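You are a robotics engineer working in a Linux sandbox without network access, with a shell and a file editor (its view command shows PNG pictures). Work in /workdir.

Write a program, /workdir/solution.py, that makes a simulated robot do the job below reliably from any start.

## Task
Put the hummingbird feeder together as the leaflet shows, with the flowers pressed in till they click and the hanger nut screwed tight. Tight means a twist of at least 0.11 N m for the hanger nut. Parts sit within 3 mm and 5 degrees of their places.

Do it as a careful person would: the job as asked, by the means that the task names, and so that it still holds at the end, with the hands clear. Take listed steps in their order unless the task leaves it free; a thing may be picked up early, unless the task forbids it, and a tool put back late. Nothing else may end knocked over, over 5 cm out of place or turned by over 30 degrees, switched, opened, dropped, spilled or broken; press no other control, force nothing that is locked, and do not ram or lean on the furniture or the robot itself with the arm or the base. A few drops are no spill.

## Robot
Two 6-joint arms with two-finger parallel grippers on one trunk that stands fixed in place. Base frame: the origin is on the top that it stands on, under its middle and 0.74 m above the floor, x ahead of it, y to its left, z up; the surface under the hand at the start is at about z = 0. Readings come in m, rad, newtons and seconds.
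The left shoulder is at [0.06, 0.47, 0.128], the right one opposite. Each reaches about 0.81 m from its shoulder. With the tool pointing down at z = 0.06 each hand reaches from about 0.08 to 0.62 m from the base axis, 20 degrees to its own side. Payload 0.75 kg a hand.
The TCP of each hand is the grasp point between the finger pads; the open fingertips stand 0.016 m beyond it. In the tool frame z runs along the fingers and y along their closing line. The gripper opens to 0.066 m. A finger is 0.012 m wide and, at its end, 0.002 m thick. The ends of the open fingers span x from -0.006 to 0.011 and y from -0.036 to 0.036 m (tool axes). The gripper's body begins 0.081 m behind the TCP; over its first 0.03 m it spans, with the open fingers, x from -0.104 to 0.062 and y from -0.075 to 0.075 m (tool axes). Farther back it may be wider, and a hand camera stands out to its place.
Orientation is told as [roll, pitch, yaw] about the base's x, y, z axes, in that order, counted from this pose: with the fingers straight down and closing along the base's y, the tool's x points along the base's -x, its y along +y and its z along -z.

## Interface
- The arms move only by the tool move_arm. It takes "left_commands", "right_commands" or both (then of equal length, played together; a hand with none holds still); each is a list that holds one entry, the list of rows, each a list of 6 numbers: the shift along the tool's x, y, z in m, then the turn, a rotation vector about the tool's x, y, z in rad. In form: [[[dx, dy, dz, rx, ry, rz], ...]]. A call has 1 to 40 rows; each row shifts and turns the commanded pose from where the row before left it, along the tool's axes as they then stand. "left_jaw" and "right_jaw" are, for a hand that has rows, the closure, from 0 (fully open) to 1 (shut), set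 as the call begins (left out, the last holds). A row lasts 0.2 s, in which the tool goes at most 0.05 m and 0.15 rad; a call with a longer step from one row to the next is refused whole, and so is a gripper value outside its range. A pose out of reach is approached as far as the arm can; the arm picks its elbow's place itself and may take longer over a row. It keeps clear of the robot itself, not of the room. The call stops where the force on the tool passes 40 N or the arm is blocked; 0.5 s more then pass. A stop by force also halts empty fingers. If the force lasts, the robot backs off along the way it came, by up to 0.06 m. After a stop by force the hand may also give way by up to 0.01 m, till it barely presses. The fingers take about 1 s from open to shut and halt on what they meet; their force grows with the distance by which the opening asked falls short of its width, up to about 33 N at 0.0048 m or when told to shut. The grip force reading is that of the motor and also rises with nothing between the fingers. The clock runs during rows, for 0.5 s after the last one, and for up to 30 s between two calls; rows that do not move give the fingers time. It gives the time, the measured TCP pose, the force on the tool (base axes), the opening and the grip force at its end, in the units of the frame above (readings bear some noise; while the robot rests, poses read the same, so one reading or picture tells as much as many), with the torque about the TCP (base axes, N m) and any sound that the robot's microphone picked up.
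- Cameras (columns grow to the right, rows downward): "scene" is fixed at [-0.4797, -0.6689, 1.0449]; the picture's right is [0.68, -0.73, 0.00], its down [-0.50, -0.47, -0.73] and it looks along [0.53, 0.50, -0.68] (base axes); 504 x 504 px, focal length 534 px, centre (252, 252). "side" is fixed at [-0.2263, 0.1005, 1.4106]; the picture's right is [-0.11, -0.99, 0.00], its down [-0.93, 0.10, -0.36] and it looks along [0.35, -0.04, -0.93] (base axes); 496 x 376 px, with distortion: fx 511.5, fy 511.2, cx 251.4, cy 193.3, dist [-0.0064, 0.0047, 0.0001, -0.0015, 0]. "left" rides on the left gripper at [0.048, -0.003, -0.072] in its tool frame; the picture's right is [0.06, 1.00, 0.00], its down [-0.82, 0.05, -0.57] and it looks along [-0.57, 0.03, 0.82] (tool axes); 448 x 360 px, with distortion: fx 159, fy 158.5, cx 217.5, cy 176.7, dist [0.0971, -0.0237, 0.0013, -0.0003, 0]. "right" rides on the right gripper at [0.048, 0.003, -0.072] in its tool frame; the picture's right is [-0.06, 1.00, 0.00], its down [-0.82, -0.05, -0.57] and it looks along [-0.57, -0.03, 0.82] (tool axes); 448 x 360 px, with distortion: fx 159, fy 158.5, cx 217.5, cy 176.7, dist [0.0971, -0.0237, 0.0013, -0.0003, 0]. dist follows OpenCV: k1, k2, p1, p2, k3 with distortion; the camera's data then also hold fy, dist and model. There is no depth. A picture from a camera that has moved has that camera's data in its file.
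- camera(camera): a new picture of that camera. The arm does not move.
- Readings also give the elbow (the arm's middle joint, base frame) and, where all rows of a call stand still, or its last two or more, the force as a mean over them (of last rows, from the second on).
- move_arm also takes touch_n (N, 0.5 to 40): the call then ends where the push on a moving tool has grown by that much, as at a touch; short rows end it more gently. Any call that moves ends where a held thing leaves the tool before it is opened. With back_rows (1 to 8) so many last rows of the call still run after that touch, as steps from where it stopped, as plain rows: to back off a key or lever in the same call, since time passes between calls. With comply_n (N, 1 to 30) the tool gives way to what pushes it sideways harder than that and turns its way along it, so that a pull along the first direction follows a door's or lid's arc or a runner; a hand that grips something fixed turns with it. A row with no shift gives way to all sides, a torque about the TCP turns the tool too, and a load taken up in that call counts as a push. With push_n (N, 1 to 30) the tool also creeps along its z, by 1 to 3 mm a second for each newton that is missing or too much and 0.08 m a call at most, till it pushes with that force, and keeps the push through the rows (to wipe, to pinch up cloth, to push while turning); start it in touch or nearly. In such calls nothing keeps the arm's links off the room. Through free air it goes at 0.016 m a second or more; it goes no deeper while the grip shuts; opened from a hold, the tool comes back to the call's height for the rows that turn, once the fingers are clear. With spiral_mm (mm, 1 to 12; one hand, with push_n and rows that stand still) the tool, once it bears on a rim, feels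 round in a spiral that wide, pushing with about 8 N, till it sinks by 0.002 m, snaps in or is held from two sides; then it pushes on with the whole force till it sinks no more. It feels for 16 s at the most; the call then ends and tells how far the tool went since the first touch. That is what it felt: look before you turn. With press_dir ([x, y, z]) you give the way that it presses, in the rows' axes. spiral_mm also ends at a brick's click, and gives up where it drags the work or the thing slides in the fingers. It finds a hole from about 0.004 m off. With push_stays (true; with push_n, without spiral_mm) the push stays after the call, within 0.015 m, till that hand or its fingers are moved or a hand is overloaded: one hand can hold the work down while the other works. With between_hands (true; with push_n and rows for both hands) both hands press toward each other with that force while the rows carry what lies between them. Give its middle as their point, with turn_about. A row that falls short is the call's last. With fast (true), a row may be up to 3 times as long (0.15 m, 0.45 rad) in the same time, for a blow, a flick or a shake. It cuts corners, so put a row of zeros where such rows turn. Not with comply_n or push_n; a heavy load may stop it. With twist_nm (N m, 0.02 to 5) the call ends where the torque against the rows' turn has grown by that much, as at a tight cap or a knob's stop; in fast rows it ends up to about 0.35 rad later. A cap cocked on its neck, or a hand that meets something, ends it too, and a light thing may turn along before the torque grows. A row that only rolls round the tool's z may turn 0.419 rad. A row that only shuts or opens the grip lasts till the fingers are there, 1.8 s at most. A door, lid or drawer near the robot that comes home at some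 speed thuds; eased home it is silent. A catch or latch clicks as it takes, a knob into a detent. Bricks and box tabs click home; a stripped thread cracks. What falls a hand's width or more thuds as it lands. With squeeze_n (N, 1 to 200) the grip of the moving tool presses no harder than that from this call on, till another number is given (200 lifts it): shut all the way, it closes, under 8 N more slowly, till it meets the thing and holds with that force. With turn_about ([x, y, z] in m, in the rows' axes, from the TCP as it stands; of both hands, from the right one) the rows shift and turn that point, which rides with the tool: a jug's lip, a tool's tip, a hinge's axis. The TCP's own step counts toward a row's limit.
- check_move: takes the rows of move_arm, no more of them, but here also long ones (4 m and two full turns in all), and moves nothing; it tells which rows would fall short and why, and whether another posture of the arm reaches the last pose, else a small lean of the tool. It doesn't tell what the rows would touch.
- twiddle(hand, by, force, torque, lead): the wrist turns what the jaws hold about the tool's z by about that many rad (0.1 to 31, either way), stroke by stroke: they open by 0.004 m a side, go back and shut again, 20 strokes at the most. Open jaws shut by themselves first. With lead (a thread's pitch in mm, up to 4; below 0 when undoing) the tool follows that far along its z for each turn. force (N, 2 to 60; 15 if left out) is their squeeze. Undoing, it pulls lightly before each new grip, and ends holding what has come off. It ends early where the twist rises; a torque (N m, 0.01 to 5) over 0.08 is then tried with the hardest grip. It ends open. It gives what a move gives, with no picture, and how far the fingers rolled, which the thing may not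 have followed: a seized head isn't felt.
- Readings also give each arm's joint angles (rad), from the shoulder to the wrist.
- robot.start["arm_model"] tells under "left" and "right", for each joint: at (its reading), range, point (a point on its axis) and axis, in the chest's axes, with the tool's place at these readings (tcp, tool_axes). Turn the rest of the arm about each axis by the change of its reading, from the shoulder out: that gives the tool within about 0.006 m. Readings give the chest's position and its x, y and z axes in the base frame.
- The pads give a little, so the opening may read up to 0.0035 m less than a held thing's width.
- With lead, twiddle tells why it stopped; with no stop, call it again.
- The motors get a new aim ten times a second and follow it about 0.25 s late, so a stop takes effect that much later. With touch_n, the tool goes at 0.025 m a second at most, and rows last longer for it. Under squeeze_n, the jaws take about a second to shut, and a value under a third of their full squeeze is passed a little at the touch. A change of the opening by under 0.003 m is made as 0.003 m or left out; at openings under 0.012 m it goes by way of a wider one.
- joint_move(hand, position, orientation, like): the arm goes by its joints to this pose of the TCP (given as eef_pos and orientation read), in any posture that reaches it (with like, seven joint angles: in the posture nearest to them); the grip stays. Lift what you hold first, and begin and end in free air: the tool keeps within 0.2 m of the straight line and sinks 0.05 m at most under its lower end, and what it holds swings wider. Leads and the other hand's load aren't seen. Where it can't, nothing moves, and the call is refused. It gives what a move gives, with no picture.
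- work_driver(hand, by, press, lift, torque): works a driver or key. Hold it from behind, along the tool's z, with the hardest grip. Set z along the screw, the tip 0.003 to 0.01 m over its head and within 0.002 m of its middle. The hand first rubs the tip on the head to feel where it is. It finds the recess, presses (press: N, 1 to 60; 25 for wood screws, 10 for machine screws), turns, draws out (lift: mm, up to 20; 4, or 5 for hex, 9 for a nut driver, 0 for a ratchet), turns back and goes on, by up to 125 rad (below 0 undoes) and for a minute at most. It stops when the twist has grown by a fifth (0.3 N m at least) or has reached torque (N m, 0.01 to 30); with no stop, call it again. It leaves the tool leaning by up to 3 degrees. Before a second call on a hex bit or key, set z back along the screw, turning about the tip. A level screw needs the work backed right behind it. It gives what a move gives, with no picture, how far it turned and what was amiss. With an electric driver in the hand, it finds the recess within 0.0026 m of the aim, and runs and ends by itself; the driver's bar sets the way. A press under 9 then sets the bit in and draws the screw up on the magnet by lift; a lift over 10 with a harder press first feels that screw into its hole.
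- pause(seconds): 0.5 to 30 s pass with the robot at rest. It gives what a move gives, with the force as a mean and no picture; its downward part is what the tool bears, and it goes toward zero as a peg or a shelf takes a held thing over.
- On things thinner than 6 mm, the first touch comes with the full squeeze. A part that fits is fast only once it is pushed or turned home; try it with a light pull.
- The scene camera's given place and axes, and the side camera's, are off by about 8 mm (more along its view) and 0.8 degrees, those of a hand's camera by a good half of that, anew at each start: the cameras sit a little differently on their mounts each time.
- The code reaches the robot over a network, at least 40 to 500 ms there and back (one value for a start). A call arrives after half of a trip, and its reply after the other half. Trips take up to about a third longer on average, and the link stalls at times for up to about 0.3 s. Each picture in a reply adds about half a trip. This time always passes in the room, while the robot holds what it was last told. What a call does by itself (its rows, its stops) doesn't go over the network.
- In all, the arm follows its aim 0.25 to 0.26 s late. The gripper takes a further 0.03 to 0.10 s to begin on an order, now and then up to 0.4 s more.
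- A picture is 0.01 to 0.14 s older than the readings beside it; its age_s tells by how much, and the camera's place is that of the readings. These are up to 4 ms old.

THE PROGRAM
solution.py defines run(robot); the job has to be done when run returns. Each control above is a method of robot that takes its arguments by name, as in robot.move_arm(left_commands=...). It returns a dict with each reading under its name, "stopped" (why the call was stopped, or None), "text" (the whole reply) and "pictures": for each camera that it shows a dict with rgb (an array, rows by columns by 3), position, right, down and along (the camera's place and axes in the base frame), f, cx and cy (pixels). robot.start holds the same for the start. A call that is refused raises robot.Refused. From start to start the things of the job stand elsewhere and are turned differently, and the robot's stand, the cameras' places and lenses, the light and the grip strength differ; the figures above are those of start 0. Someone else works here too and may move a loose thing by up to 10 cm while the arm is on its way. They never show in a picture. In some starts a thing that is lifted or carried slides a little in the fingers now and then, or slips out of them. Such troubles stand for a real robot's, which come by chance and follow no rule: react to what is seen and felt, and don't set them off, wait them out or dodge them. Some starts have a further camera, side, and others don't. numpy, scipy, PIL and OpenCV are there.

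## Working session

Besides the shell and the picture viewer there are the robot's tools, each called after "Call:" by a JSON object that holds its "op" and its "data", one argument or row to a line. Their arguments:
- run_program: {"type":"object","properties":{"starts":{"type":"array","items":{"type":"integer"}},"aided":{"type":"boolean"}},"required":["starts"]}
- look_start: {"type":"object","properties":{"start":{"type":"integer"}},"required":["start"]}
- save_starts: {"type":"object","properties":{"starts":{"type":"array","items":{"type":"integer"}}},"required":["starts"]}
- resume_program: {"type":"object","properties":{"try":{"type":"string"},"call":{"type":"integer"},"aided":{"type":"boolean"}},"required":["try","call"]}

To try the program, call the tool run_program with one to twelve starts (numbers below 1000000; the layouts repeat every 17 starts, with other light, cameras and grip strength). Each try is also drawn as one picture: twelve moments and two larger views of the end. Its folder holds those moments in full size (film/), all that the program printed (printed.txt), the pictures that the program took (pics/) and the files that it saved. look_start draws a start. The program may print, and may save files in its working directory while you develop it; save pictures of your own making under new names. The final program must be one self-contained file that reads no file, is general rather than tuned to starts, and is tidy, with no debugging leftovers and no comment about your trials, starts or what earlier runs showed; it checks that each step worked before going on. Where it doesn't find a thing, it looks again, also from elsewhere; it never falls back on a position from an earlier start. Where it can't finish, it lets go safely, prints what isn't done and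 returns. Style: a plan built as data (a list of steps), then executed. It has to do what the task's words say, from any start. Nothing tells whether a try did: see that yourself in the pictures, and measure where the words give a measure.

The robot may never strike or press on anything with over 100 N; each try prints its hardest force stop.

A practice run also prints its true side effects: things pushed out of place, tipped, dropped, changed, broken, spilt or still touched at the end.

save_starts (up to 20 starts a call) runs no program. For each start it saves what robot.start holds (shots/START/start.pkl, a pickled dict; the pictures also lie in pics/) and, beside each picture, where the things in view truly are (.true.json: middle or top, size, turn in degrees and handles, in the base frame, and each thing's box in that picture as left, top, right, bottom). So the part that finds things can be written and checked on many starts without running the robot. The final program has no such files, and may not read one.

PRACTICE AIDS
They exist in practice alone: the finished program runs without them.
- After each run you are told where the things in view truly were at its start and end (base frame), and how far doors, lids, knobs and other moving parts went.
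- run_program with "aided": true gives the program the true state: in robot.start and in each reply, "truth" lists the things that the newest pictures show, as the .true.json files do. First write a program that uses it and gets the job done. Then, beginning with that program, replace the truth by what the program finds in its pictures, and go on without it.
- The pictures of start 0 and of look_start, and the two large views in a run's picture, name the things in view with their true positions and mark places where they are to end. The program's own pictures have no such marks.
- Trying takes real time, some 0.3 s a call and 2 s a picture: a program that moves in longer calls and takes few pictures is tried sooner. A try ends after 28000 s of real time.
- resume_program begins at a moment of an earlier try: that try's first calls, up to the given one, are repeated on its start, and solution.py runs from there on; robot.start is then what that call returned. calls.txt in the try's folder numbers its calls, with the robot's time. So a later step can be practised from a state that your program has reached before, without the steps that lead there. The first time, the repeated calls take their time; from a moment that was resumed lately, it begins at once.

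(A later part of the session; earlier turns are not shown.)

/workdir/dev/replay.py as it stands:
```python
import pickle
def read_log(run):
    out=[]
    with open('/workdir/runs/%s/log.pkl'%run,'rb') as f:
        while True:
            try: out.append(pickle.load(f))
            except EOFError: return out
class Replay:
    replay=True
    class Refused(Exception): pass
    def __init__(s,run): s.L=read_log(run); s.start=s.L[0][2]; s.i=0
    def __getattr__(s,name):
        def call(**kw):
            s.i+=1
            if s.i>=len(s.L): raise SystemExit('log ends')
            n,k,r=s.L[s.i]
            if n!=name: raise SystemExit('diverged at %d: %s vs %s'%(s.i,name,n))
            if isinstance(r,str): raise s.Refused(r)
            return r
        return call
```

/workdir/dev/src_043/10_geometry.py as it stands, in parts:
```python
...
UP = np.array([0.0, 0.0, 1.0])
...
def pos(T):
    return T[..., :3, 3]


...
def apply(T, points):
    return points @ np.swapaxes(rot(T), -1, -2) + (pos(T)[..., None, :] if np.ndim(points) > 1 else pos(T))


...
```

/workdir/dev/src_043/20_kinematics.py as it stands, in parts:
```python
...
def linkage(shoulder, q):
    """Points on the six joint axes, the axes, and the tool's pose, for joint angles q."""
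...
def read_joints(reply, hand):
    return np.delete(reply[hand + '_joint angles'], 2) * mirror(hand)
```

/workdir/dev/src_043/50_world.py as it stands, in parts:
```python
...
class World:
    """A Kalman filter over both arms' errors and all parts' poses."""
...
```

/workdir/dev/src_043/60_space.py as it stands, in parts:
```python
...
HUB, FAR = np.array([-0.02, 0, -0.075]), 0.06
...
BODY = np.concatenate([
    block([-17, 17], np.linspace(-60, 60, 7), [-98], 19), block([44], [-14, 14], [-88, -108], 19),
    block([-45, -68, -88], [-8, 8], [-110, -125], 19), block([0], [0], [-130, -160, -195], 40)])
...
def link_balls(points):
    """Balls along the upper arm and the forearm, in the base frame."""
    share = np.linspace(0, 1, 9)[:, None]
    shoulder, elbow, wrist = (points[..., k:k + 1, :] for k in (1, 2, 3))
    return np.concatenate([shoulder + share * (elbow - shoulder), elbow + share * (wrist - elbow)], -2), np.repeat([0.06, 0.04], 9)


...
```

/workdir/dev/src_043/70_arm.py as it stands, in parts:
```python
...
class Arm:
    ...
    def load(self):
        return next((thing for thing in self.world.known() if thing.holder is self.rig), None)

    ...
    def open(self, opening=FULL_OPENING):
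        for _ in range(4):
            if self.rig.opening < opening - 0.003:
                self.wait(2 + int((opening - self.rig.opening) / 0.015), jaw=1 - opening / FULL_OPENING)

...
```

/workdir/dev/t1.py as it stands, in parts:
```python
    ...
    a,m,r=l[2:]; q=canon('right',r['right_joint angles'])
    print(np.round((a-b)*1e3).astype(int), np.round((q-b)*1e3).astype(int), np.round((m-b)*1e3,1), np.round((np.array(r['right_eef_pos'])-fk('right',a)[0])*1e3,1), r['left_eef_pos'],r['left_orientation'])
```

```bash
cd /workdir/dev; sed -n 230,483p src/85_job.py
```

```text
    def carry(self, arm, thing, seat):
        """Brings a part over its seat, after a look at the feeder; gives the part's pose in the seat."""
        sighted, there = not seat.final, False
        for _ in range(7):
            frame = self.best_frame(arm, thing, seat_of(self.world, thing.kind) if seat.final else seat)
            above = shifted(frame, UP * seat.rise) @ inv(thing.local)
            if not sighted:
                sighted = self.sight(arm, thing, above)
            elif there and arm.near(above, 0.012, 0.15):
                return frame
            else:
                arm.travel(arm.rig.joints_for(above))
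                self.check_hold(arm, thing)
                there = True
        raise Setback(f"the {thing.kind} doesn't come over its place")

    def move_feeder(self, shift):
        """Lifts the feeder a little by its rod, and shifts or turns it."""
        basin = self.world['basin']
        arm, _ = self.grip(basin, shift)
        start = basin.world()
        motions = shift.motions(pos(start), easing(max(np.linalg.norm(shift.by) / 0.008, abs(shift.spin) / 0.07)))
        lifted = shifted(arm.tool, UP * shift.rise)
        arm.line(lifted, 0.004)
        arm.steer(arm.rig.joints_for(motions @ lifted))
        self.check_hold(arm, basin)
        self.put_down(arm, basin, basin.shape.resting(basin.place(), rot(squared(basin))))

    def bring(self, thing):
        """Brings a part over its seat on the feeder, if need be by way of the table; gives the arm."""
        for _ in range(7):
            self.find(thing)
            self.find(self.world['basin'])
            shift = best_shift(self.world, thing, EASY if thing.kind == 'flower' else 0)
            if shift:
                self.move_feeder(shift)
                continue
            arm, seat = self.grip(thing, seat_of(self.world, thing.kind))
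            self.lift(arm, thing)
            seat = seat or spare_seat(self.world, thing)
            frame = self.carry(arm, thing, seat)
            if seat.final:
                return arm
            self.put_down(arm, thing, frame)
        raise Setback(f"the {thing.kind} doesn't get to the feeder")

    # Fitting

    def over_seat(self, thing, tool=None):
        """Where the mouth of a held part is, now or in a pose of the tool, from where it will be in the seat under it."""
        mouth, T = UP * FITS[thing.kind].mouth, thing.world() if tool is None else tool @ thing.local
        return apply(T, mouth) - apply(seat_under(self.world, thing), mouth)

    def tool_over_seat(self, thing, offset):
        return shifted(seat_under(self.world, thing), offset) @ inv(thing.local)

    def peck(self, arm, thing, offset, depth):
        """Lowers a part gently through some offset from its seat to a depth under that; gives where it caught, if it did."""
        level = self.tool_over_seat(thing, offset)
        arm.line(shifted(level, UP * 0.006), 0.006)
        touch = arm.sink(level, apply(thing.local, UP * FITS[thing.kind].mouth), depth)
        if not arm.filled(thing.kind):
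            raise Setback(f'the {thing.kind} slipped out of the fingers')
        return None if touch is None else self.over_seat(thing, touch)

    def enter(self, arm, thing, rim):
        """Feels a part past a rim at some height over its seat: it pecks here and there, and looks again now and then."""
        misses, depth = np.zeros((0, 3)), min(0.006, rim - 0.003)
        for count in range(1, 13):
            level = max(misses[:, 2].max(), rim - 0.0025) if len(misses) else rim
            miss = self.peck(arm, thing, next_peck(misses) + UP * level, depth)
            if miss is None or self.over_seat(thing)[2] < 0.0035 or 'snap' in arm.sounds:
                return
            misses = np.r_[misses, [miss]]
            if count % 3 == 0:
                arm.line(shifted(arm.tool, UP * 0.008), 0.006)
                before = self.over_seat(thing)
                self.check_hold(arm, thing)
                misses += self.over_seat(thing) - before
                if tilt_of(thing.world()) > 12 * DEG:
                    break
        raise Setback(f"the {thing.kind} doesn't go in")

    def descend(self, arm, thing):
        """Takes a part down into its seat, a little at a time so that it can't press hard on the way."""
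        def height():
            return self.over_seat(thing)[2]

        arm.sounds = ''
        for rim in [rim for rim in rims(thing.kind) if rim < height() + 0.004] + [0.0]:
            for stop in np.arange(rim + 0.009, height() - 0.008, 0.02)[::-1]:
                arm.line(self.tool_over_seat(thing, UP * stop), 0.008, free=False)
                if height() > stop + 0.007:
                    self.enter(arm, thing, height())
            if rim:
                self.enter(arm, thing, rim)
        arm.sink(self.tool_over_seat(thing, 0), apply(thing.local, UP * FITS[thing.kind].mouth), 0.001)

    def leave(self, arm, thing, holder):
        """Leaves a part in its seat, and looks at it there."""
        seat = seat_under(self.world, thing)
        if thing.done:
            self.world.put(thing, holder, seat, spread(0.3 * MM, [0.004, 0.004, 0.1]))
        else:
            T = pose(np.r_[pos(seat)[:2], pos(thing.world())[2]], rot(squared(thing)))
            self.world.put(thing, holder, T, spread([0.8 * MM, 0.8 * MM, 2.5 * MM], [0.02, 0.02, 0.05]))
        self.let_go(arm, thing)
        arm.look()

    def stack(self, kind):
        """Slides a part down the rod."""
        thing = self.world[kind]
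        arm = self.bring(thing)
        self.descend(arm, thing)
        self.leave(arm, thing, self.world['basin'])
        thing.done = seated(thing)

    def push_home(self, arm, point, forces):
        """Presses ever harder till there is a click."""
        q, at = arm.q.copy(), apply(arm.tool, point)
        for force in forces:
            if 'snap' in arm.sounds or not arm.press(force, point, q) or np.linalg.norm((apply(arm.tool, point) - at)[:2]) > 0.004:
                break
        arm.press(0, point)
        return 'snap' in arm.sounds

    def poke(self, flower):
        """Presses a flower that sits loose in its hole with the shut fingertips."""
        arm, T, _ = self.approach(flower, Seat(spun(flower.world()), 0.027))
        tip = min(FINGER_ENDS, key=lambda end: apply(T, end)[2])
        T = pose(apply(flower.world(), UP * flower.shape.height) - rot(T) @ tip, rot(T))
        arm.shut()
        arm.sounds = ''
        arm.line(shifted(T, UP * 0.006))
        arm.settle(shifted(T, UP * 0.006), MM, tip)
        arm.line(shifted(T, -UP * 0.004), 0.003, free=False)
        flower.done = self.push_home(arm, tip, (7, 12, 17, 22, 28))
        arm.line(backed(shifted(T, UP * 0.008)))
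        arm.look()

    def plant(self):
        """Presses one more flower into the cover."""
        world, cover = self.world, self.world['cover']
        flower = min((t for t in world.all_of('flower') if not t.done),
                     key=lambda t: 0.3 * t.tries + (np.linalg.norm(t.place() - cover.place()) + (not t.sure) * 0.2 if t.known else 0.9))
        flower.tries += 1
        if flower.sure and seated(flower):
            return self.poke(flower)
        if flower.holder is cover:
            world.release(flower)
        arm = self.bring(flower)
        self.descend(arm, flower)
        if self.over_seat(flower)[2] > 0.005 and 'snap' not in arm.sounds:
            raise Setback("the flower isn't in its hole")
        flower.done = self.push_home(arm, pos(flower.local), (7, 12, 17))
        self.leave(arm, flower, cover)

    def make_room(self):
        """Moves the feeder to where a hand can turn the nut from straight above."""
        self.find(self.world['basin'])
        shift = best_shift(self.world, self.world['nut'], EASY)
        if shift:
            self.move_feeder(shift)

    def sound(self, arm, nut):
        """Touches the rod's tip with the nut's face, beside the bore, and takes the nut's height in the hand from that."""
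        rim = FITS['nut'].plug
        if self.peck(arm, nut, arm.tool[:3, 1] * 0.0065 + UP * (rim + 0.002), 0.008) is None:
            raise Setback("the rod's tip isn't where it was seen")
        nut.local = inv(arm.tool) @ shifted(nut.world(), UP * (rim - self.over_seat(nut)[2]))
        arm.line(shifted(arm.tool, UP * 0.006), 0.006)

    def take_eye(self, arm, nut):
        """Takes the nut by its eye, with the fingertips just over its body; the shutting fingers turn the eye square."""
        for aside in (0, np.pi / 2, np.pi / 4):
            arm.open(opening_for('nut'))
            arm.roll((arm.aim[5] + aside + WRIST_TURN) % np.pi - WRIST_TURN - arm.aim[5])
            arm.look()
            R = swing(axis_of(arm.tool), -UP) @ rot(arm.tool)
            arm.settle(pose(apply(nut.world(), UP * (EYE_FOOT + 0.002)) - R @ TIP, R), MM, TIP, tries=6)
            arm.shut()
            if 0.001 < arm.rig.opening < 0.01:
                return
        raise Setback("the nut's eye wasn't gripped")

    def stroke(self, arm, nut):
        """Turns the nut as far as the wrist goes; true once it is tight. For its last turns the fingertips press on it
        hard, which closes up the stack, keeps the feeder from turning along and tells the nut's height."""
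        self.take_eye(arm, nut)
        seating, tight = self.turned * PITCH / (2 * np.pi) > FITS['nut'].seat - NUT_HOME - 0.0006, False
        q = arm.q.copy()
        if not all(arm.press(force, TIP, q) for force in ((12, 24) if seating else (4,))):
            raise Setback('the push on the nut was stopped')
        while arm.aim[5] < WRIST_TURN - 0.01 and not tight:
            step = min(0.08 if seating else 1.6, WRIST_TURN - arm.aim[5])
            tight = arm.roll(step) > TIGHT and seating and arm.roll(0) > TIGHT
            self.turned += step
            nut.local = shifted(nut.local, -UP * np.clip(pos(nut.local)[2] - NUT_HOME, 0, step * PITCH / (2 * np.pi)))
        height = apply(inv(nut.frame()) @ arm.tool, TIP)[2] - EYE_FOOT
        arm.press(0, TIP)
        if tight and height > NUT_HOME + 0.004:
            raise Setback('the nut jams above its seat')
        return tight

    def screw(self):
        """Sets the nut on the rod and screws it tight."""
        world, nut = self.world, self.world['nut']
        if nut.holder is None:
            arm = self.bring(nut)
            self.sound(arm, nut)
            self.descend(arm, nut)
            arm.press(0, PAD)
            world.put(nut, world['basin'], seat_under(world, nut), spread([0.3 * MM, 0.3 * MM, 0.5 * MM], 0.005))
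            self.turned = 0.0
        else:
            arm, T, _ = self.approach(nut, seat_of(world, 'nut'))
            arm.line(shifted(T, UP * 0.015), 0.008)
        nut.done = any(self.stroke(arm, nut) for _ in range(24))
        self.let_go(arm, nut)
        arm.look()

    # Setbacks and checks

    def start_afresh(self):
        for arm in self.arms.values():
            arm.rig.shunned.clear()

    def recover(self):
        """Frees the hands after a setback: a part still held is set down, one that has slipped is taken for lost."""
        for arm in self.arms.values():
            thing = arm.load
            arm.rig.shun()
            if thing and not arm.filled(thing.kind):
                self.world.lose(thing, landings(self.world, thing))
            elif thing and thing.kind == 'basin':
                self.put_down(arm, thing, thing.shape.resting(thing.place(), rot(squared(thing))))
            elif thing:
                self.lift(arm, thing)
                self.put_down(arm, thing, self.carry(arm, thing, spare_seat(self.world, thing)))
            if Space(self.world, arm.rig).clearance(arm.q, arm.balls()) < 0.01 or thing and thing.misses:
                arm.open(min(max(arm.rig.opening + 0.012, opening_for(thing.kind) if thing else 0), FULL_OPENING))
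                arm.line(backed(arm.tool))

    def inspect(self):
        """Looks at the finished feeder from two sides, and takes the hands away."""
        list(self.views(self.world['basin'].place(), 0.26, 2))
        self.clear_hands()

    def clear_hands(self):
        for arm in self.arms.values():
            self.park(arm)

    def planted(self):
        return sum(flower.done for flower in self.world.all_of('flower'))
```

```bash
cd /workdir/dev; cat src/20_kinematics.py src/60_space.py; grep -h "out of reach" /workdir/runs/0[34]*/detail.txt | cut -c1-200 | sed 's/t=[0-9.]*//' | head -50; grep -c "out of reach" /workdir/runs/0[34]*/detail.txt | grep -v ':0'
```

```text
# ---------------------------------------------------------------- arm kinematics

HANDS = ('left', 'right')
UPPER_ARM, FOREARM, HAND_LENGTH = np.array([0.05955, 0.0, 0.3]), 0.3, 0.1997
LINK_TO_TOOL = np.array([[0.0, 0, 1], [0, 1, 0], [-1, 0, 0]])
TOOL_DOWN = np.diag([-1.0, 1, -1])
JOINT_LOW = np.array([-2.6, -1.6, 0.42, -2.85, 0.2, -2.88])
JOINT_HIGH = np.array([2.6, 1.15, 2.85, 2.85, 2.1, 2.88])
JOINT_LEVERS = np.array([0.5, 0.5, 0.4, 0.2, 0.22, 0.11])


def linkage(shoulder, q):
    """Points on the six joint axes, the axes, and the tool's pose, for joint angles q."""
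    q = np.moveaxis(q, -1, 0)
    waist = turn(2, q[0])
    elbow = shoulder + waist @ turn(1, q[1]) @ UPPER_ARM
    fore = waist @ turn(1, q[1] + q[2] - np.pi / 2)
    wrist = elbow + fore[..., 0] * FOREARM
    rolled = fore @ turn(0, q[3])
    R = rolled @ turn(1, q[4]) @ turn(0, q[5]) @ LINK_TO_TOOL
    base = np.broadcast_to(shoulder, elbow.shape)
    points = np.stack([base, base, elbow, wrist, wrist, wrist], -2)
    axes = np.stack([waist[..., 2], waist[..., 1], waist[..., 1], fore[..., 0], rolled[..., 1], R[..., 2]], -2)
    return points, axes, pose(wrist + R[..., 2] * HAND_LENGTH, R)


def solve_joints(shoulder, T, like=None):
    """Joint angles for tool poses (elbow up); out of reach gives a stretched elbow."""
    w = pos(T) - axis_of(T) * HAND_LENGTH - shoulder
    upper, lean = np.linalg.norm(UPPER_ARM), np.arctan2(UPPER_ARM[0], UPPER_ARM[2])
    bend = np.arccos(np.clip(((w * w).sum(-1) - upper ** 2 - FOREARM ** 2) / (2 * upper * FOREARM), -1, 1))
    q0, q2 = azimuth(w), bend + lean
    q1 = (np.arctan2(np.hypot(w[..., 0], w[..., 1]), w[..., 2]) - lean
          - np.arctan2(FOREARM * np.sin(bend), upper + FOREARM * np.cos(bend)))
    M = np.swapaxes(turn(2, q0) @ turn(1, q1 + q2 - np.pi / 2), -1, -2) @ rot(T) @ LINK_TO_TOOL.T
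    q = np.stack([q0, q1, q2, np.arctan2(M[..., 1, 0], -M[..., 2, 0]), np.arccos(np.clip(M[..., 0, 0], -1, 1)),
                  np.arctan2(M[..., 0, 1], M[..., 0, 2])], -1)
    if like is None:
        return q
    one, other = (wrap(v - like) for v in (q, q * [1, 1, 1, 1, -1, 1] + [0, 0, 0, np.pi, 0, np.pi]))
    return like + np.where((np.abs(one).sum(-1) <= np.abs(other).sum(-1))[..., None], one, other)


def tool_axes(yaw, pitch):
    """Fingers down and closing level; the camera looks towards yaw, and a positive pitch brings it on top."""
    return turn(2, yaw) @ turn(1, pitch) @ TOOL_DOWN


def read_tool(reply, hand):
    return pose(reply[hand + '_eef_pos'], Rotation.from_euler('xyz', reply[hand + '_orientation']).as_matrix() @ TOOL_DOWN)


def mirror(hand):
    """Signs between the joint angles used here and those that the robot tells."""
    return np.ones(6) if hand == 'right' else np.array([-1, 1, 1, -1, 1, -1])


def read_joints(reply, hand):
    return np.delete(reply[hand + '_joint angles'], 2) * mirror(hand)


# ---------------------------------------------------------------- free space

TIP_Z, FULL_OPENING = 0.016, 0.066
FINGER_ENDS = np.array([[-0.002, 0, TIP_Z], [0.010, 0, TIP_Z]])
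HUB, FAR = np.array([-0.02, 0, -0.075]), 0.06
PARKED = np.array([-0.25, -0.75, 1.9, 0.0, 1.5, 0.0])


def block(xs, ys, zs, radius):
    return np.array([(*at, radius) for at in product(xs, ys, zs)]) * MM


BODY = np.concatenate([
    block([-17, 17], np.linspace(-60, 60, 7), [-98], 19), block([44], [-14, 14], [-88, -108], 19),
    block([-45, -68, -88], [-8, 8], [-110, -125], 19), block([0], [0], [-130, -160, -195], 40)])


def finger_balls(opening):
    """Balls (x, y, z, radius) in the tool's frame that fill the wedge-shaped fingers."""
    balls = []
    for z in (14.5, 10, 5, -1, -8, -16, -25, -36, -48, -61, -73):
        back = 16 - z
        r = 1 + 0.17 * back
        balls += [(x, side * (opening / 2 / MM + r), z, r) for side in (-1, 1)
                  for x in np.linspace(-4 - 0.2 * back + r, 10.5 + 0.26 * back - r, 3)]
    return np.array(balls) * MM


def link_balls(points):
    """Balls along the upper arm and the forearm, in the base frame."""
    share = np.linspace(0, 1, 9)[:, None]
    shoulder, elbow, wrist = (points[..., k:k + 1, :] for k in (1, 2, 3))
    return np.concatenate([shoulder + share * (elbow - shoulder), elbow + share * (wrist - elbow)], -2), np.repeat([0.06, 0.04], 9)


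def filling(shape):
    """Small balls that fill a part."""
    step = 0.011
    X = np.array(list(product(*[np.arange(-7, 8) * step] * 2, np.arange(0.004, shape.height, step))))
    X = np.r_[X[shape.distance(X) < 0.004], shape.hull[::2]]
    return np.c_[X, np.maximum(-shape.distance(X), 0) - np.maximum(shape.distance(X), 0)]


class Fixture:
    """A box or a wedge that stands on the table and is to be left alone; its front leans back by the given angle."""

    def __init__(self, T, depth, width, height, lean=0.0):
        self.T, self.half, self.lean = T, np.array([depth, width, height]) / 2, lean

    def distance(self, P):
        X = apply(inv(self.T), P)
        out = np.abs(X - self.half * UP) - self.half
        front = X[..., 2] * np.sin(self.lean) - (X[..., 0] + self.half[0]) * np.cos(self.lean)
        return np.maximum(np.linalg.norm(np.maximum(out, 0), axis=-1) + np.minimum(out.max(-1), 0), front)

    def outline(self):
        X = np.array(list(product(*[np.linspace(-1, 1, 5)] * 2, [0, 1, 2]))) * self.half
        return apply(self.T, np.c_[np.maximum(X[:, 0], X[:, 2] * np.tan(self.lean) - self.half[0]), X[:, 1:]])


class Space:
    """What one arm has to keep clear of."""

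    def __init__(self, world, rig, without=(), parked=False):
        self.rig, self.fixtures = rig, list(world.fixtures.values())
        self.bases = [r.shoulder for r in world.rigs.values()]
        self.things = [(t.shape, t.world()) for t in world.known() if not t.rides(rig) and t not in without]
        other = next(r for r in world.rigs.values() if r is not rig)
        points, _, T = other.chain(PARKED * mirror(other.hand) if parked else other.q)
        hand = np.r_[BODY, finger_balls(other.opening)]
        links, radii = link_balls(points)
        self.other = np.c_[np.r_[links, apply(T, hand[:, :3])], np.r_[radii, hand[:, 3]] + 0.012]

    def gap(self, P, table=True):
        """Distance of points from the nearest obstacle, up to FAR; the table and the cover's plate may be left out."""
        flat = P.reshape(-1, 3)
        gap = np.minimum(flat[:, 2] if table else 1.0, np.minimum(0.76 - flat[:, 0], FAR + 0.06))
        for centre, radius, top in [(np.zeros(3), 0.06, 0.2)] + [(base, 0.105, 0.03) for base in self.bases]:
            gap = np.minimum(gap, np.maximum(np.hypot(*(flat - centre).T[:2]) - radius, flat[:, 2] - top))
        for fixture in self.fixtures:
            gap = np.minimum(gap, fixture.distance(flat))
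        for shape, T in self.things:
            near = np.nonzero(((flat - apply(T, shape.middle)) ** 2).sum(1) < (shape.size + GRID_REACH) ** 2)[0]
            X = apply(inv(T), flat[near])
            over_plate = (X[:, 2] > PLATE - 0.002) & (shape is SHAPES['cover'] and T[2, 2] > 0 and not table)
            gap[near] = np.minimum(gap[near], np.where(over_plate, COLLAR.distance(X), shape.distance(X)))
        low, high = self.other[:, :3].min(0) - 0.13, self.other[:, :3].max(0) + 0.13
        near = np.nonzero(((flat > low) & (flat < high)).all(1))[0]
        if len(near):
            gap[near] = np.minimum(gap[near], (cdist(flat[near], self.other[:, :3]) - self.other[:, 3]).min(1))
        return gap.reshape(P.shape[:-1])

    def room(self, T, balls, table=True):
        """The least gap around some balls that ride on these poses."""
        return np.minimum((self.gap(apply(T, balls[:, :3]), table) - balls[:, 3]).min(-1), FAR)

    def arm_room(self, q):
        """The least gap around the arm and the gripper's body, also to the arm's upper part and to the robot's posts."""
        points, _, T = self.rig.chain(q)
        links, radii = link_balls(points)
        own = np.linalg.norm(apply(T, np.r_[BODY[::3, :3], [[0, 0, 0]]])[..., None, :] - links[..., None, :7, :], axis=-1) - 0.075
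        hub = apply(linkage(self.rig.shoulder, q)[2], HUB)
        posts = [np.linalg.norm(hub - np.r_[foot, 0] - UP * np.minimum(hub[..., 2:], top), axis=-1) - apart
                 for foot, top, apart in ((self.rig.shoulder[:2], 0.06, 0.188), ([-0.02, 0], 0.3, 0.122))]
        return np.minimum.reduce([self.room(T, BODY), (self.gap(links[..., 6:, :]) - radii[6:]).min(-1), own.min((-1, -2)), *posts])

    def clearance(self, q, balls):
        """The least gap at these joint angles; balls are the fingers and the load."""
        return np.minimum(self.arm_room(q), self.room(self.rig.chain(q)[2], balls))


def in_range(q, margin=0.0):
    return ((q > JOINT_LOW + margin) & (q < JOINT_HIGH - margin)).all(-1)


def between(a, b, step):
    return np.linspace(a, b, int(np.abs((b - a) * JOINT_LEVERS).sum() / step) + 2)


def find_route(space, start, goal, balls):
    """Joint angles to pass through from start to goal: a shortest path whose legs are checked only when tried."""
    ends = np.array([start, goal])
    margin = min(0.022, space.clearance(ends, balls).min() - 0.002)
    rng = np.random.default_rng(0)
    for scatter, count in ((0, 0), (0.25, 60), (0.7, 250)):
        tools = space.rig.chain(between(start, goal, 0.25))[2]
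        raised = [space.rig.joints_for(shifted(tools, UP * lift - np.r_[(pos(tools[0]) - space.rig.shoulder)[:2], 0] * back))
                  for lift in (0.04, 0.09, 0.16, 0.24) for back in (0, 0.25)]
        nodes = np.concatenate(raised)
        nodes[:, [3, 5]] = np.tile(between(start, goal, 0.25)[:, [3, 5]], (len(raised), 1))
        nodes = np.r_[nodes, nodes[rng.integers(len(nodes), size=count)] + rng.normal(0, scatter, (count, 6))]
        nodes = nodes[in_range(nodes)]
        nodes = np.r_[ends, nodes[space.clearance(nodes, balls) > 0.028]] if len(nodes) else ends
        cost, checked = cdist(nodes * JOINT_LEVERS, nodes * JOINT_LEVERS) + 0.03, set()
        for _ in range(250):
            length, before = dijkstra(cost, indices=1, return_predecessors=True)
            if np.isinf(length[0]):
                break
            path = [0]
            while path[-1] != 1:
                path.append(before[path[-1]])
            for a, b in zip(path, path[1:]):
                if (a, b) not in checked:
                    leg = between(nodes[a], nodes[b], 0.02)
                    from_ends = cdist(leg * JOINT_LEVERS, ends * JOINT_LEVERS).min(1)
                    if (space.clearance(leg, balls) < np.minimum(margin + 0.12 * from_ends, 0.024)).any():
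                        cost[a, b] = cost[b, a] = np.inf
                        break
                    checked.add((a, b))
            else:
                return nodes[path]
    return None


#481    move_arm None ["right hand out of reach, approached as far as the arm can: row 5 (row 5: the arm would meet the robot's body; short by 0.011 m and 0.017 rad)"]
#485    move_arm None ['right hand out of reach, approached as far as the arm can: row 5 (row 5: the arm is stretched; short by 0.009 m and 0.0 rad)']
#509    move_arm None ['right hand out of reach, approached as far as the arm can: row 5 (row 5: joint 5 at its end (1 is at the shoulder); short by 0.004 m and 0.0 rad)']
#512    move_arm None ['right hand out of reach, approached as far as the arm can: row 1 (row 1: joint 5 at its end (1 is at the shoulder); short by 0.007 m and 0.0 rad)']
#515    move_arm None ['right hand out of reach, approached as far as the arm can: row 1 (row 1: joint 5 at its end (1 is at the shoulder); short by 0.008 m and 0.0 rad)']
#518    move_arm None ['right hand out of reach, approached as far as the arm can: row 1 (row 1: joint 5 at its end (1 is at the shoulder); short by 0.007 m and 0.0 rad)']
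#521    move_arm None ['right hand out of reach, approached as far as the arm can: row 1 (row 1: joint 5 at its end (1 is at the shoulder); short by 0.009 m and 0.0 rad)']
#524    move_arm None ['right hand out of reach, approached as far as the arm can: row 1 (row 1: joint 5 at its end (1 is at the shoulder); short by 0.01 m and 0.017 rad)']
#527    move_arm None ['right hand out of reach, approached as far as the arm can: row 1 (row 1: joint 5 at its end (1 is at the shoulder); short by 0.006 m and 0.017 rad)']
#530    move_arm None ['right hand out of reach, approached as far as the arm can: row 1 (row 1: joint 5 at its end (1 is at the shoulder); short by 0.008 m and 0.0 rad)']
#533    move_arm None ['right hand out of reach, approached as far as the arm can: row 1 (row 1: joint 5 at its end (1 is at the shoulder); short by 0.008 m and 0.0 rad)']
#634    move_arm None ["right hand out of reach, approached as far as the arm can: row 4 (row 4: the arm would meet the robot's body; short by 0.005 m and 0.0 rad)"]
#635    move_arm None ["right hand out of reach, approached as far as the arm can: row 1 (row 1: the arm would meet the robot's body; short by 0.011 m and 0.017 rad)"]
#642    move_arm None ["right hand out of reach, approached as far as the arm can: row 4 (row 4: the arm would meet the robot's body; short by 0.005 m and 0.0 rad)"]
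#643    move_arm None ["right hand out of reach, approached as far as the arm can: row 1 (row 1: the arm would meet the robot's body; short by 0.009 m and 0.017 rad)"]
#650    move_arm None ["right hand out of reach, approached as far as the arm can: row 3 (row 3: the arm would meet the robot's body; short by 0.008 m and 0.017 rad)"]
#651    move_arm None ["right hand out of reach, approached as far as the arm can: row 1 (row 1: the arm would meet the robot's body; short by 0.012 m and 0.052 rad)"]
#658    move_arm None ["right hand out of reach, approached as far as the arm can: row 4 (row 4: the arm would meet the robot's body; short by 0.004 m and 0.017 rad)"]
#659    move_arm None ["right hand out of reach, approached as far as the arm can: row 1 (row 1: the arm would meet the robot's body; short by 0.008 m and 0.035 rad)"]
#666    move_arm None ["right hand out of reach, approached as far as the arm can: row 3 (row 3: the arm would meet the robot's body; short by 0.006 m and 0.017 rad)"]
#667    move_arm None ["right hand out of reach, approached as far as the arm can: row 1 (row 1: the arm would meet the robot's body; short by 0.012 m and 0.052 rad)"]
#674    move_arm None ["right hand out of reach, approached as far as the arm can: row 3 (row 3: the arm would meet the robot's body; short by 0.008 m and 0.0 rad)"]
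#675    move_arm None ["right hand out of reach, approached as far as the arm can: row 1 (row 1: the arm would meet the robot's body; short by 0.016 m and 0.017 rad)"]
/workdir/runs/030_start6/detail.txt:11
/workdir/runs/045_start107/detail.txt:12
```

```bash
cd /workdir/dev; cat src/80_grasps.py; cat bfit2.py | head -50; ls exp; ls /workdir/runs | tr '\n' ' '
```

```text
# ---------------------------------------------------------------- choosing grasps

SPINS, LEANS = np.arange(30) * 12 * DEG, np.arange(-30, 30) * 6 * DEG
SKEWS = np.array([0, 12, -12, 24, -24, 40, -40, 65, -65, 90]) * DEG
STAND_OFF, LIFT = 0.045, 0.045
ROD_TOP, THREAD = SHAPES['basin'].height, 0.018
NUT_HOME, PITCH = 0.182, 0.001
EASY = 2.45


@dataclass
class Fit:
    """How a part is gripped and fitted, in m along its axis: the height of the grip, of its seat and of its bore's
    mouth, and how deep it plugs into the part below. In degrees: the hand's leans from that axis, and the tilt at
    which the part is set down halfway when it has to be turned over."""
    grip: float
    width: float
    seat: float = 0.0
    mouth: float = 0.0
    plug: float = 0.0
    leans: tuple = (-56, 48)
    halfway: float = 90


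FITS = {
    'basin': Fit(0.187, 0.005),
    'cover': Fit(0.023, 0.056, seat=0.0199, mouth=0.0073, plug=0.0073, leans=(-50, 50)),
    'flower': Fit(0.0222, 0.0255, seat=0.0009, plug=0.012, leans=(-120, 120), halfway=84),
    'tube': Fit(0.062, 0.05, seat=0.0315, plug=0.015),
    'stopper': Fit(0.012, 0.054, seat=0.1092, plug=0.0075, halfway=78),
    'shade': Fit(0.033, 0.0273, seat=0.119, mouth=0.007, leans=(-50, 50)),
    'moat': Fit(0.012, 0.0435, seat=0.16),
    'nut': Fit(0.01, 0.0277, seat=0.1878, plug=0.007, leans=(-1, 1)),
}


def tilt_of(T):
    return angle_between(axis_of(T), UP)


def squared(thing):
    """A loose part's pose, as upright or upside down as it is meant, or else with its y level."""
    T, tilt = thing.world(), tilt_of(thing.world())
    if np.sin(tilt) > 0.4:
        return pose(pos(T), turn(2, azimuth(axis_of(T))) @ turn(1, tilt))
    return pose(pos(T), swing(axis_of(T), UP * np.sign(np.cos(tilt))) @ rot(T))


def gripping(kind, frames, covered=0.0):
    """The tool's poses, by frame of the part and by lean from its axis; the fingertips stay off what it lies on,
    and above the height up to which it is covered."""
    R = rot(frames)[:, None] @ tool_axes(0, LEANS)
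    tools = pose(apply(frames, UP * FITS[kind].grip)[:, None] - R @ (PAD * [kind != 'nut', 1, 1]), R)
    lowest = apply(tools, FINGER_ENDS)[..., 2].min(-1)
    floor = apply(frames, SHAPES[kind].hull)[..., 2].min(-1) + covered
    floor += np.where(floor > 0.01, 0.0028, 0.0015)
    return shifted(tools, UP * np.maximum(floor[:, None] - lowest, 0)[..., None])


def spun(T):
    return T @ pose(R=turn(2, SPINS))


def backed(T, by=STAND_OFF):
    return T @ pose(-UP * by)


def opening_for(kind, play=0.012):
    return min(FITS[kind].width + play, FULL_OPENING)


def widest_opening(space, kind, T):
    """How far the fingers can open for a part on their way to a pose."""
    path = np.array([backed(T, by) for by in (0, 0.015, 0.03)])
    openings = [opening_for(kind, play) for play in (0.022, 0.017)]
    return next((wide for wide in openings if space.room(path, finger_balls(wide), table=False).min() > 0.004), opening_for(kind))


def rate(space, tools, heights, opening, usable=True, margin=1.0):
    """How good tool poses are to come down to from these heights and to back out of: up to 3, or -inf if they won't do.
    A camera under the fingers sees the work edge on, which counts against a pose."""
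    pitch = np.arctan2(tools[..., 2, 0], -tools[..., 2, 2])
    usable = usable & (np.abs(tools[..., 2, 1]) < 0.35 - 0.2 * margin) & (np.abs(pitch) < (68 - 11 * margin) * DEG)
    merit = np.full(usable.shape, -np.inf)
    T = tools[usable]
    path = np.stack([backed(T), T] + [shifted(T, UP * height) for height in heights], 1)
    q = space.rig.joints_for(path)
    reached = in_range(q, 0.04 * margin - 0.01).all(1) & (np.abs(np.diff(q, axis=1)) < 1.2).all((1, 2))
    usable[usable], q, path = reached, q[reached], path[reached]
    if len(q):
        body, fingers = space.arm_room(q).min(1), space.room(path, finger_balls(opening), table=False).min(1)
        ease = ramp(np.minimum(q - JOINT_LOW, JOINT_HIGH - q).min(1), 0, [0.3, 0.3, 0.4, 0.2, 0.5, 0.2]).prod(-1)
        merit[usable] = np.where((body > 0.006 * margin) & (fingers > 0.004 * margin),
                                 ramp(body, 0, 0.02) ** 0.5 + ramp(fingers, 0, 0.014) ** 0.5 + ease ** 0.5, -np.inf)
    return merit - 0.6 * ramp(-pitch, 0, 50 * DEG)


@dataclass
class Seat:
    """Poses in which a part may be let go, how far above them it starts to come down, and what counts against each."""
    frames: np.ndarray
    rise: float
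    final: bool = True
    costs: np.ndarray = 0.0

    def rate(self, space, kind, tools, usable=True, margin=1.0):
        heights = np.linspace(0, self.rise, 2 + int(self.rise / 0.035))[1:]
        return rate(space, tools, heights, opening_for(kind), usable, margin)

    def merits(self, world, rig, thing):
        """The merits of putting a part here, by the spin and the lean of its grasp; the cover keeps its turn to the basin."""
        low, high = np.array(FITS[thing.kind].leans) * DEG
        merit = self.rate(Space(world, rig, [thing], parked=True), thing.kind, gripping(thing.kind, self.frames),
                          (LEANS > low) & (LEANS < high) | (not self.final))
        period = len(SPINS) // 5 if thing.kind == 'cover' and self.final else 1
        return np.tile(merit.reshape(-1, period, len(LEANS)).max(0), (len(SPINS) // period, 1))


@dataclass
class Shift:
    """A move of the whole feeder, hung from its rod: a shift over the table and a turn."""
    by: np.ndarray
    spin: float
    rise = 0.02

    def motions(self, centre, shares):
        return pose(centre + shares * self.by, turn(2, shares[:, 0] * self.spin)) @ pose(-centre)

    def merits(self, world, rig, basin):
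        motions = self.motions(basin.place(), np.linspace(0, 1, 7)[:, None])
        tools = motions[:, None, None] @ gripping('basin', spun(squared(basin)), basin.covered(world))
        smooth = (np.abs(np.diff(rig.joints_for(tools), axis=0)) < 0.9).all((0, -1))
        space = Space(world, rig, basin.with_riders(world), parked=True)
        room = space.room(motions @ basin.world(), filling(basin.shape), table=False)
        free = room.min() > min(room[0] - 0.002, 0.015)
        return rate(space, tools, [self.rise], opening_for('basin'), smooth & free).min(0)


def pick_merits(world, rig, thing, frame):
    """The tool's poses for taking a part that lies in this frame, by spin and lean, and their merits."""
    tools = gripping(thing.kind, spun(frame), thing.covered(world))
    return tools, rate(Space(world, rig, [thing], parked=True), tools, [LIFT], opening_for(thing.kind))


def best_pick(world, thing, seat):
    """The merit, the hand and the tool's pose that take a part to a seat in one go, if any; near at hand is better.
    With no seat the part is only to be got out of a tight spot, askew if need be."""
    best, middle = (-np.inf, None, None), thing.place()
    for (hand, rig), skew in product(world.rigs.items(), [0] if seat else SKEWS):
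        tools, picks = pick_merits(world, rig, thing, pose(middle, turn(2, skew)) @ pose(-middle) @ squared(thing))
        if np.isfinite(picks).any():
            merit = picks + (seat.merits(world, rig, thing) if seat else -abs(skew)) - rig.effort(rig.joints_for(backed(tools)))
            if merit.max() > best[0]:
                best = merit.max(), hand, tools[np.unravel_index(merit.argmax(), merit.shape)]
    return best


def free_spots(world, thing, count=10):
    """Roomy places on the table, well apart from each other."""
    P = level_grid([0.1, -0.42], [0.52, 0.43], 0.02, 0.012).reshape(-1, 3)
    space = Space(world, world.rigs['left'], [thing], parked=True)
    room = np.minimum.reduce([space.gap(P + thing.shape.radius * side, table=False) for side in COMPASS])
    spots = []
    for k in np.argsort(-np.minimum(room, 0.05) + 0.05 * np.linalg.norm(P - [0.25, 0, 0], axis=1)):
        if room[k] > 0.018 and all(np.linalg.norm(P[k] - spot) > 0.07 for spot in spots):
            spots.append(P[k])
    return spots[:count]


def best_stopover(world, thing, seat):
    """The first of the fewest seats on the table by way of which a part gets upright and into the right hand, if any."""
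    shape, rigs, ways = thing.shape, world.rigs.values(), [np.eye(3)]
    if not any(np.isfinite(pick_merits(world, rig, thing, squared(thing))[1]).any() for rig in rigs):
        return None
    if tilt_of(thing.world()) > 25 * DEG:
        ways += list(turn(2, SPINS[::5]) @ turn(1, FITS[thing.kind].halfway * DEG))
    stops = [(Seat(spun(shape.resting(spot, R)), LIFT, final=False), shape.resting(spot, shape.settled(R)))
             for spot in free_spots(world, thing) for R in ways]
    picks = np.array([[pick_merits(world, rig, thing, frame)[1].max(0) for rig in rigs] for frame in [squared(thing)] + [s[1] for s in stops]])
    puts = np.array([[end.merits(world, rig, thing).max(0) for rig in rigs] for end in [seat] + [s[0] for s in stops]])
    hop = (picks[:, None] + puts).max((2, 3)) - 8
    onward = hop[1:, 0]
    for _ in range(2):
        onward = np.maximum(onward, (hop[1:, 1:] + onward).max(1, initial=-np.inf))
    total = hop[0, 1:] + onward
    return stops[total.argmax()][0] if np.isfinite(total).any() else None


def seat_of(world, kind):
    """Where a part goes on the feeder."""
    if kind == 'flower':
        cover = world['cover'].world()
        holes = [cover @ pose(np.r_[hole * MM, FITS[kind].seat]) for hole in fivefold(48)]
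        taken = [pos(flower.world()) for flower in world.all_of(kind) if flower.holder is world['cover']]
        return Seat(np.concatenate([spun(T) for T in holes if all(np.linalg.norm(pos(T) - p) > 0.02 for p in taken)]), 0.027)
    height = FITS[kind].seat
    return Seat(spun(world['basin'].world() @ pose(UP * height, turn(2, -FIFTH / 4))), ROD_TOP + 0.012 - height)


def seat_under(world, thing):
    """The pose that a held part will have in the seat that it hangs over."""
    frames, T = seat_of(world, thing.kind).frames, thing.world()
    return frames[np.argmin(np.linalg.norm((pos(frames) - pos(T))[:, :2], axis=1) - 0.01 * frames[:, :3, 0] @ T[:3, 0])]


def rims(kind):
    """The heights over its seat at which a part can catch on its way down: the rod's tip and shoulder, and the last rim."""
    fit = FITS[kind]
    rod = [ROD_TOP - fit.mouth - fit.seat - less for less in (0, THREAD)] if kind not in ('flower', 'tube', 'nut') else []
    return rod + [fit.plug] * (fit.plug > 0)


def seated(thing):
    """Whether a part is down in its seat, by what was felt and seen of it."""
    seat = NUT_HOME if thing.kind == 'nut' else FITS[thing.kind].seat
    return isinstance(thing.holder, Thing) and abs(pos(thing.local)[2] - seat) < 0.0035 and tilt_of(thing.local) < 6 * DEG


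def on_rod(world, thing):
    return np.linalg.norm((pos(thing.world()) - pos(world['basin'].world()))[:2]) < 0.012 and thing.kind not in ('basin', 'flower')


def landings(world, thing):
    """The holders and the poses on them in which a part that has slipped may have stayed on the feeder."""
    holder = world['cover' if thing.kind == 'flower' else 'basin']
    if thing is holder or np.linalg.norm((thing.place() - holder.place())[:2]) > 0.1:
        return []
    seats = inv(holder.world()) @ seat_of(world, thing.kind).frames[::len(SPINS)]
    return [(holder, shifted(seat, UP * height)) for seat in seats for height in [0] + rims(thing.kind)[-2:]]


def spare_seat(world, thing):
    """Places on the table for a part that is held: upright, or as it hangs in a hand that points more or less down."""
    shape, spots = thing.shape, free_spots(world, thing, 7)
    ways = [np.eye(3), *tool_axes(0, np.arange(-48, 49, 12) * DEG) @ rot(thing.local)]
    frames = np.array([shape.resting(spot, turn(2, spin) @ R) for R in ways for spot in spots for spin in SPINS[::2]]).reshape(-1, 4, 4)
    tips = apply(frames @ inv(thing.local), FINGER_ENDS)[..., 2].min(-1)
    costs = [4 * angle_between(R[:, 2], shape.settled(R)[:, 2]) + (R[2, 2] < 0.9) for R in ways]
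    return Seat(shifted(frames, UP * np.maximum(0.0015 - tips, 0)[:, None]), LIFT, False, np.repeat(costs, len(frames) // len(ways)))


def view_joints(space, point, far):
    """Free joint angles from which a hand's camera sees a point, at about a distance, over its fingers."""
    rig = space.rig
    R = np.concatenate([tool_axes(SPINS[::2], pitch * DEG) for pitch in (-20, 5, 30)])
    q = rig.joints_for(pose(point - R @ apply(rig.eye(), unit(np.array([0, -0.35, 1])) * far), R))
    q = q[in_range(q, 0.08)]
    return q[space.clearance(q, finger_balls(FULL_OPENING)) > 0.025]


def best_shift(world, thing, enough):
    """A move of the feeder that makes a part and its seat easy to reach, unless their merit is enough as it stands."""
    basin, at, rigs = world['basin'], world['basin'].local, world.rigs.values()

    def ease(shift):
        basin.local = shift.motions(pos(at), np.ones((1, 1)))[0] @ at
        picks = np.array([pick_merits(world, rig, thing, squared(thing))[1].max() for rig in rigs])
        puts = np.array([seat_of(world, thing.kind).merits(world, rig, thing).max() for rig in rigs])
        basin.local = at
        return (puts - np.clip(2.5 - picks, 0, 0.7) * (thing.kind != 'nut')).max() if np.isfinite(picks).any() else -np.inf

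    now = ease(Shift(np.zeros(3), 0))
    if now > enough or thing.floor() > 0.018:
        return None
    shifts = [Shift(np.zeros(3), spin * DEG) for spin in (72, -72, 105, -105, 40, -40) if thing.kind == 'flower']
    shifts += [Shift(far * heading(way), 0) for far in (0.025, 0.045, 0.07, 0.1, 0.14) for way in np.arange(2, 11) * 30 * DEG]
    best = max(now + 0.2, 0), None
    for shift in shifts:
        merit = ease(shift)
        if merit > best[0] and best_pick(world, basin, shift)[0] > 3.3:
            best = merit, shift
            if merit > EASY + 0.1 * (thing.kind == 'nut'):
                break
    return best[1]
from bfit import *
import bfit
CAM,ARM,ob=pickle.load(open('bfit.pkl','rb'))
for a,b in zip(OB,ob): a[1:]=b[1:]
FIX.update({('basin',23,'z'),('tube',2,'z'),('cover',8,'z'),('stopper',200,'z'),('shade',200,'z'),('moat',200,'z'),('flower',200,'z')})
sig=np.r_[[.06]*6,[.005]*3,[.012]*3,[.003]*3,[.005]*3,[.003]*6,[1e-6]*12]
run(CAM,ARM,sig,[5,5,4,4,3,3,2,2],play=(0.0004,0.002))
pickle.dump((CAM,ARM,OB),open('bfit2.pkl','wb'))
print()
for i in range(n):
    r=dT(kin2(S[i][1],Q[i],ARM[S[i][1]]),CAM[i])*1e3
    if abs(r[:3]).max()>1 or abs(r[3:]).max()>4: print(i,S[i][1],np.round(r,1),np.round(Q[i],2))
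g=lambda i,j,k=6: overlay(i,CAM[i],[OB[j]],k,440)
save('g1.png',grid([g(30,0,3),g(27,0,3),g(8,1,3),g(12,1),g(14,2),g(12,3),g(26,4,3),g(15,4),g(21,5),g(23,5),g(15,10),g(17,10)],4))
creep.py
dbg.py
e1.py
e2.py
e3.py
e4.py
e5.py
e6.py
e7.py
e8.py
e9.py
eye.py
full.py
rest.py
seat.py
seat1.txt
seat2.txt
seat3.txt
seat_blobs.txt
seat_body.txt
selfmap.py
strip.py
twist.py
002_start0 003_start0 004_start0 006_start0 006_start1 006_start11 006_start6 007_start0 007_start6 008_start0 009_start0 010_start0 011_start0 012_start0 013_start0 014_start0 015_start0 016_start0 017_start0 018_start0 019_start0 020_start0 021_start0 022_start0 023_start0 024_start0 025_start0 026_start0 026_start2 026_start3 026_start4 027_start1 027_start10 027_start11 027_start12 027_start13 027_start14 027_start15 027_start5 027_start6 027_start7 027_start8 027_start9 028_start0 028_start1 029_start0 029_start1 030_start1 030_start12 030_start16 030_start2 030_start20 030_start24 030_start25 030_start28 030_start32 030_start5 030_start6 030_start9 031_start37 031_start38 031_start39 031_start40 031_start41 031_start42 031_start43 031_start44 031_start45 031_start46 031_start47 031_start48 032_start49 032_start50 032_start51 032_start52 032_start53 032_start54 032_start55 032_start56 032_start57 032_start58 032_start59 032_start60 033_start52 034_start52 035_start52 036_start61 036_start62 036_start63 036_start64 036_start65 036_start66 036_start67 036_start68 036_start69 036_start70 036_start71 036_start72 037_start69 038_start69 039_start61 039_start62 039_start64 039_start66 039_start69 039_start71 039_start73 039_start74 039_start75 039_start76 039_start77 039_start78 040_start79 040_start80 040_start81 040_start82 040_start83 040_start84 040_start85 040_start86 040_start87 040_start88 040_start89 040_start90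 042_start100 042_start101 042_start89 042_start91 042_start92 042_start93 042_start94 042_start95 042_start96 042_start97 042_start98 042_start99 045_start101 045_start102 045_start103 045_start104 045_start105 045_start106 045_start107 045_start108 045_start109 045_start110 045_start111 045_start96 
```

```bash
cd /workdir/dev; cat exp/selfmap.py; grep -l "selfmap\|self.pkl\|selfm" t*.py; ls /workdir/runs/028_start0 /workdir/runs/029_start0 | head -30; cat $(grep -l "selfmap\|self.pkl" t*.py | tail -2)
```

```text
def run(robot):
    global ROBOT
    ROBOT = Recorder(robot)
    J = Job(ROBOT); rng = np.random.default_rng(int(abs(robot.start['left_eef_pos'][0]) * 1e4))
    for arm in J.arms.values(): arm.line(shifted(arm.tool, np.array([-0.03, 0, max(0.28 - pos(arm.tool)[2], 0.01)])), 0.03)
    for arm in J.arms.values(): J.park(arm)
    arm = J.arms['right']; rig = arm.rig; out = []
    arm.travel(np.array([0.9, -0.1, 1.8, 0, 1.3, 0])); arm.sync()
    space = Space(J.world, rig); N = 60000
    T = pose(np.c_[rng.uniform(-0.02, 0.45, N), rng.uniform(-0.6, 0.2, N), rng.choice([0.015, 0.03, 0.06, 0.1, 0.2], N)], tool_axes(rng.uniform(-4, 4, N), rng.uniform(-56, 56, N) * DEG))
    q = rig.joints_for(T); ok = in_range(q, 0.03); T, q = T[ok], q[ok]
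    ok = (space.arm_room(q) > 0.003) & ((q[:, 2] > 2.3) | (np.linalg.norm(pos(T)[:, :2], axis=1) < 0.17)) & (np.abs(q[:, 5]) < 2.2) & (np.abs(q[:, 3]) < 1.8); T, q = T[ok], q[ok]
    print(len(q))
    for k in range(500):
        path = np.linspace(arm.aim, q[k], 13); P = linkage(rig.shoulder, path)[2]; steps = inv(P[:-1]) @ P[1:]
        try: r = robot.check_move(right_commands=[np.c_[pos(steps), log_rot(rot(steps))].round(9).tolist()])['text']
        except robot.Refused as e: r = 'REFUSED %s' % e
        out.append((path, r))
    pickle.dump(out, open('map.pkl', 'wb'))
/workdir/runs/028_start0:
calls.txt
detail.txt
film.png
log.pkl
printed.txt
solution.py

/workdir/runs/029_start0:
calls.txt
film.png
log.pkl
map.pkl
printed.txt
solution.py
```

```bash
cd /workdir/dev; cat > t69.py <<'E'
from sn import *
import re,collections
D=[x for r in ('029_start0','029_start1') for x in pickle.load(open('/workdir/runs/%s/map.pkl'%r,'rb'))]
print(len(D)); c=collections.Counter(re.sub(r'[-\d.]+','N',t)[:150] for p,t in D)
for k,v in c.most_common(8): print(v,k)
print([t for p,t in D if 'body' in t][:2])
L=read_log('045_start107')
W=World(L[0][2]); rig=W.rigs['right']
for n in (633,634,635,642,643,650,651,658,659,666,667,674,675):
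    r=[x for x in L if not isinstance(x[2],str)][n][2]
    if 'right_eef_pos' not in r: continue
    q=read_joints(r,'right'); pts,_,T=linkage(rig.shoulder,q); hub=apply(T,HUB)
    posts=[np.linalg.norm(hub - np.r_[foot, 0] - UP * np.minimum(hub[..., 2:], top), axis=-1) - apart for foot, top, apart in ((rig.shoulder[:2], 0.06, 0.188), ([-0.02, 0], 0.3, 0.122))]
    links,radii=link_balls(pts)
    own=np.linalg.norm(apply(T, np.r_[BODY[::3, :3], [[0, 0, 0]]])[..., None, :] - links[..., None, :7, :], axis=-1) - 0.075
    print(n,q.round(2),'tcp',pos(T).round(3),'wrist',pts[3].round(3),'hub',hub.round(3),np.round(posts,3),own.min().round(3))
print(rig.shoulder)
E
python3 t69.py
```

```text
1000
810 every row is in reach
105 right hand would fall short: row N (row N: the arm would meet the robot's body; short by N m and N rad; no clear posture reaches the last pose from he
61 right hand would fall short: row N, N (row N: the arm would meet the robot's body; short by N m and N rad; no clear posture reaches the last pose from
21 right hand would fall short: row N, N, N (row N: the arm would meet the robot's body; short by N m and N rad; no clear posture reaches the last pose f
2 right hand would fall short: row N, N, N, N (row N: the arm would meet the robot's body; short by N m and N rad; no clear posture reaches the last pos
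1 right hand would fall short: row N (row N: the arm would meet the robot's body; short by N m and N rad; another posture of the arm reaches the last po
["right hand would fall short: row 11, 12 (row 11: the arm would meet the robot's body; short by 0.004 m and 0.0 rad; no clear posture reaches the last pose from here)", "right hand would fall short: row 12 (row 12: the arm would meet the robot's body; short by 0.007 m and 0.035 rad; no clear posture reaches the last pose from here; it does with the tool turned by [-0.419, -0.14, -0.279] rad about the base axes)"]
634 [ 1.1  -0.13  2.62 -0.76  1.06  2.49] tcp [ 0.238 -0.382  0.039] wrist [ 0.15  -0.29   0.193] hub [ 0.215 -0.359  0.109] [0.009 0.307] 0.054
635 [ 1.1  -0.13  2.62 -0.76  1.06  2.49] tcp [ 0.238 -0.382  0.039] wrist [ 0.15  -0.29   0.193] hub [ 0.215 -0.359  0.109] [0.009 0.307] 0.054
642 [ 1.1  -0.13  2.63 -0.76  1.05  2.46] tcp [ 0.239 -0.384  0.039] wrist [ 0.151 -0.293  0.193] hub [ 0.216 -0.361  0.11 ] [0.008 0.31 ] 0.053
643 [ 1.09 -0.13  2.63 -0.76  1.05  2.46] tcp [ 0.239 -0.384  0.039] wrist [ 0.152 -0.293  0.193] hub [ 0.216 -0.362  0.11 ] [0.008 0.31 ] 0.053
650 [ 1.14 -0.11  2.62 -0.77  1.1   2.51] tcp [ 0.236 -0.381  0.042] wrist [ 0.145 -0.285  0.191] hub [ 0.212 -0.356  0.111] [0.008 0.303] 0.054
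651 [ 1.14 -0.1   2.62 -0.77  1.1   2.51] tcp [ 0.236 -0.382  0.041] wrist [ 0.146 -0.285  0.19 ] hub [ 0.212 -0.357  0.11 ] [0.008 0.304] 0.054
658 [ 1.09 -0.13  2.63 -0.77  1.05  2.47] tcp [ 0.24  -0.384  0.038] wrist [ 0.152 -0.293  0.192] hub [ 0.217 -0.362  0.108] [0.009 0.31 ] 0.054
659 [ 1.09 -0.13  2.63 -0.77  1.05  2.47] tcp [ 0.24  -0.384  0.038] wrist [ 0.152 -0.293  0.192] hub [ 0.217 -0.362  0.108] [0.009 0.31 ] 0.054
666 [ 1.13 -0.12  2.62 -0.77  1.09  2.48] tcp [ 0.238 -0.382  0.042] wrist [ 0.147 -0.288  0.192] hub [ 0.214 -0.358  0.111] [0.009 0.305] 0.054
667 [ 1.13 -0.11  2.62 -0.77  1.09  2.49] tcp [ 0.237 -0.384  0.04 ] wrist [ 0.147 -0.288  0.19 ] hub [ 0.213 -0.359  0.11 ] [0.008 0.306] 0.053
674 [ 1.16 -0.09  2.61 -0.77  1.12  2.53] tcp [ 0.236 -0.379  0.042] wrist [ 0.142 -0.28   0.188] hub [ 0.21  -0.353  0.111] [0.009 0.299] 0.055
675 [ 1.16 -0.09  2.61 -0.77  1.12  2.53] tcp [ 0.236 -0.38   0.042] wrist [ 0.142 -0.281  0.188] hub [ 0.21  -0.354  0.11 ] [0.008 0.3  ] 0.054
[ 0.06  -0.47   0.128]
```

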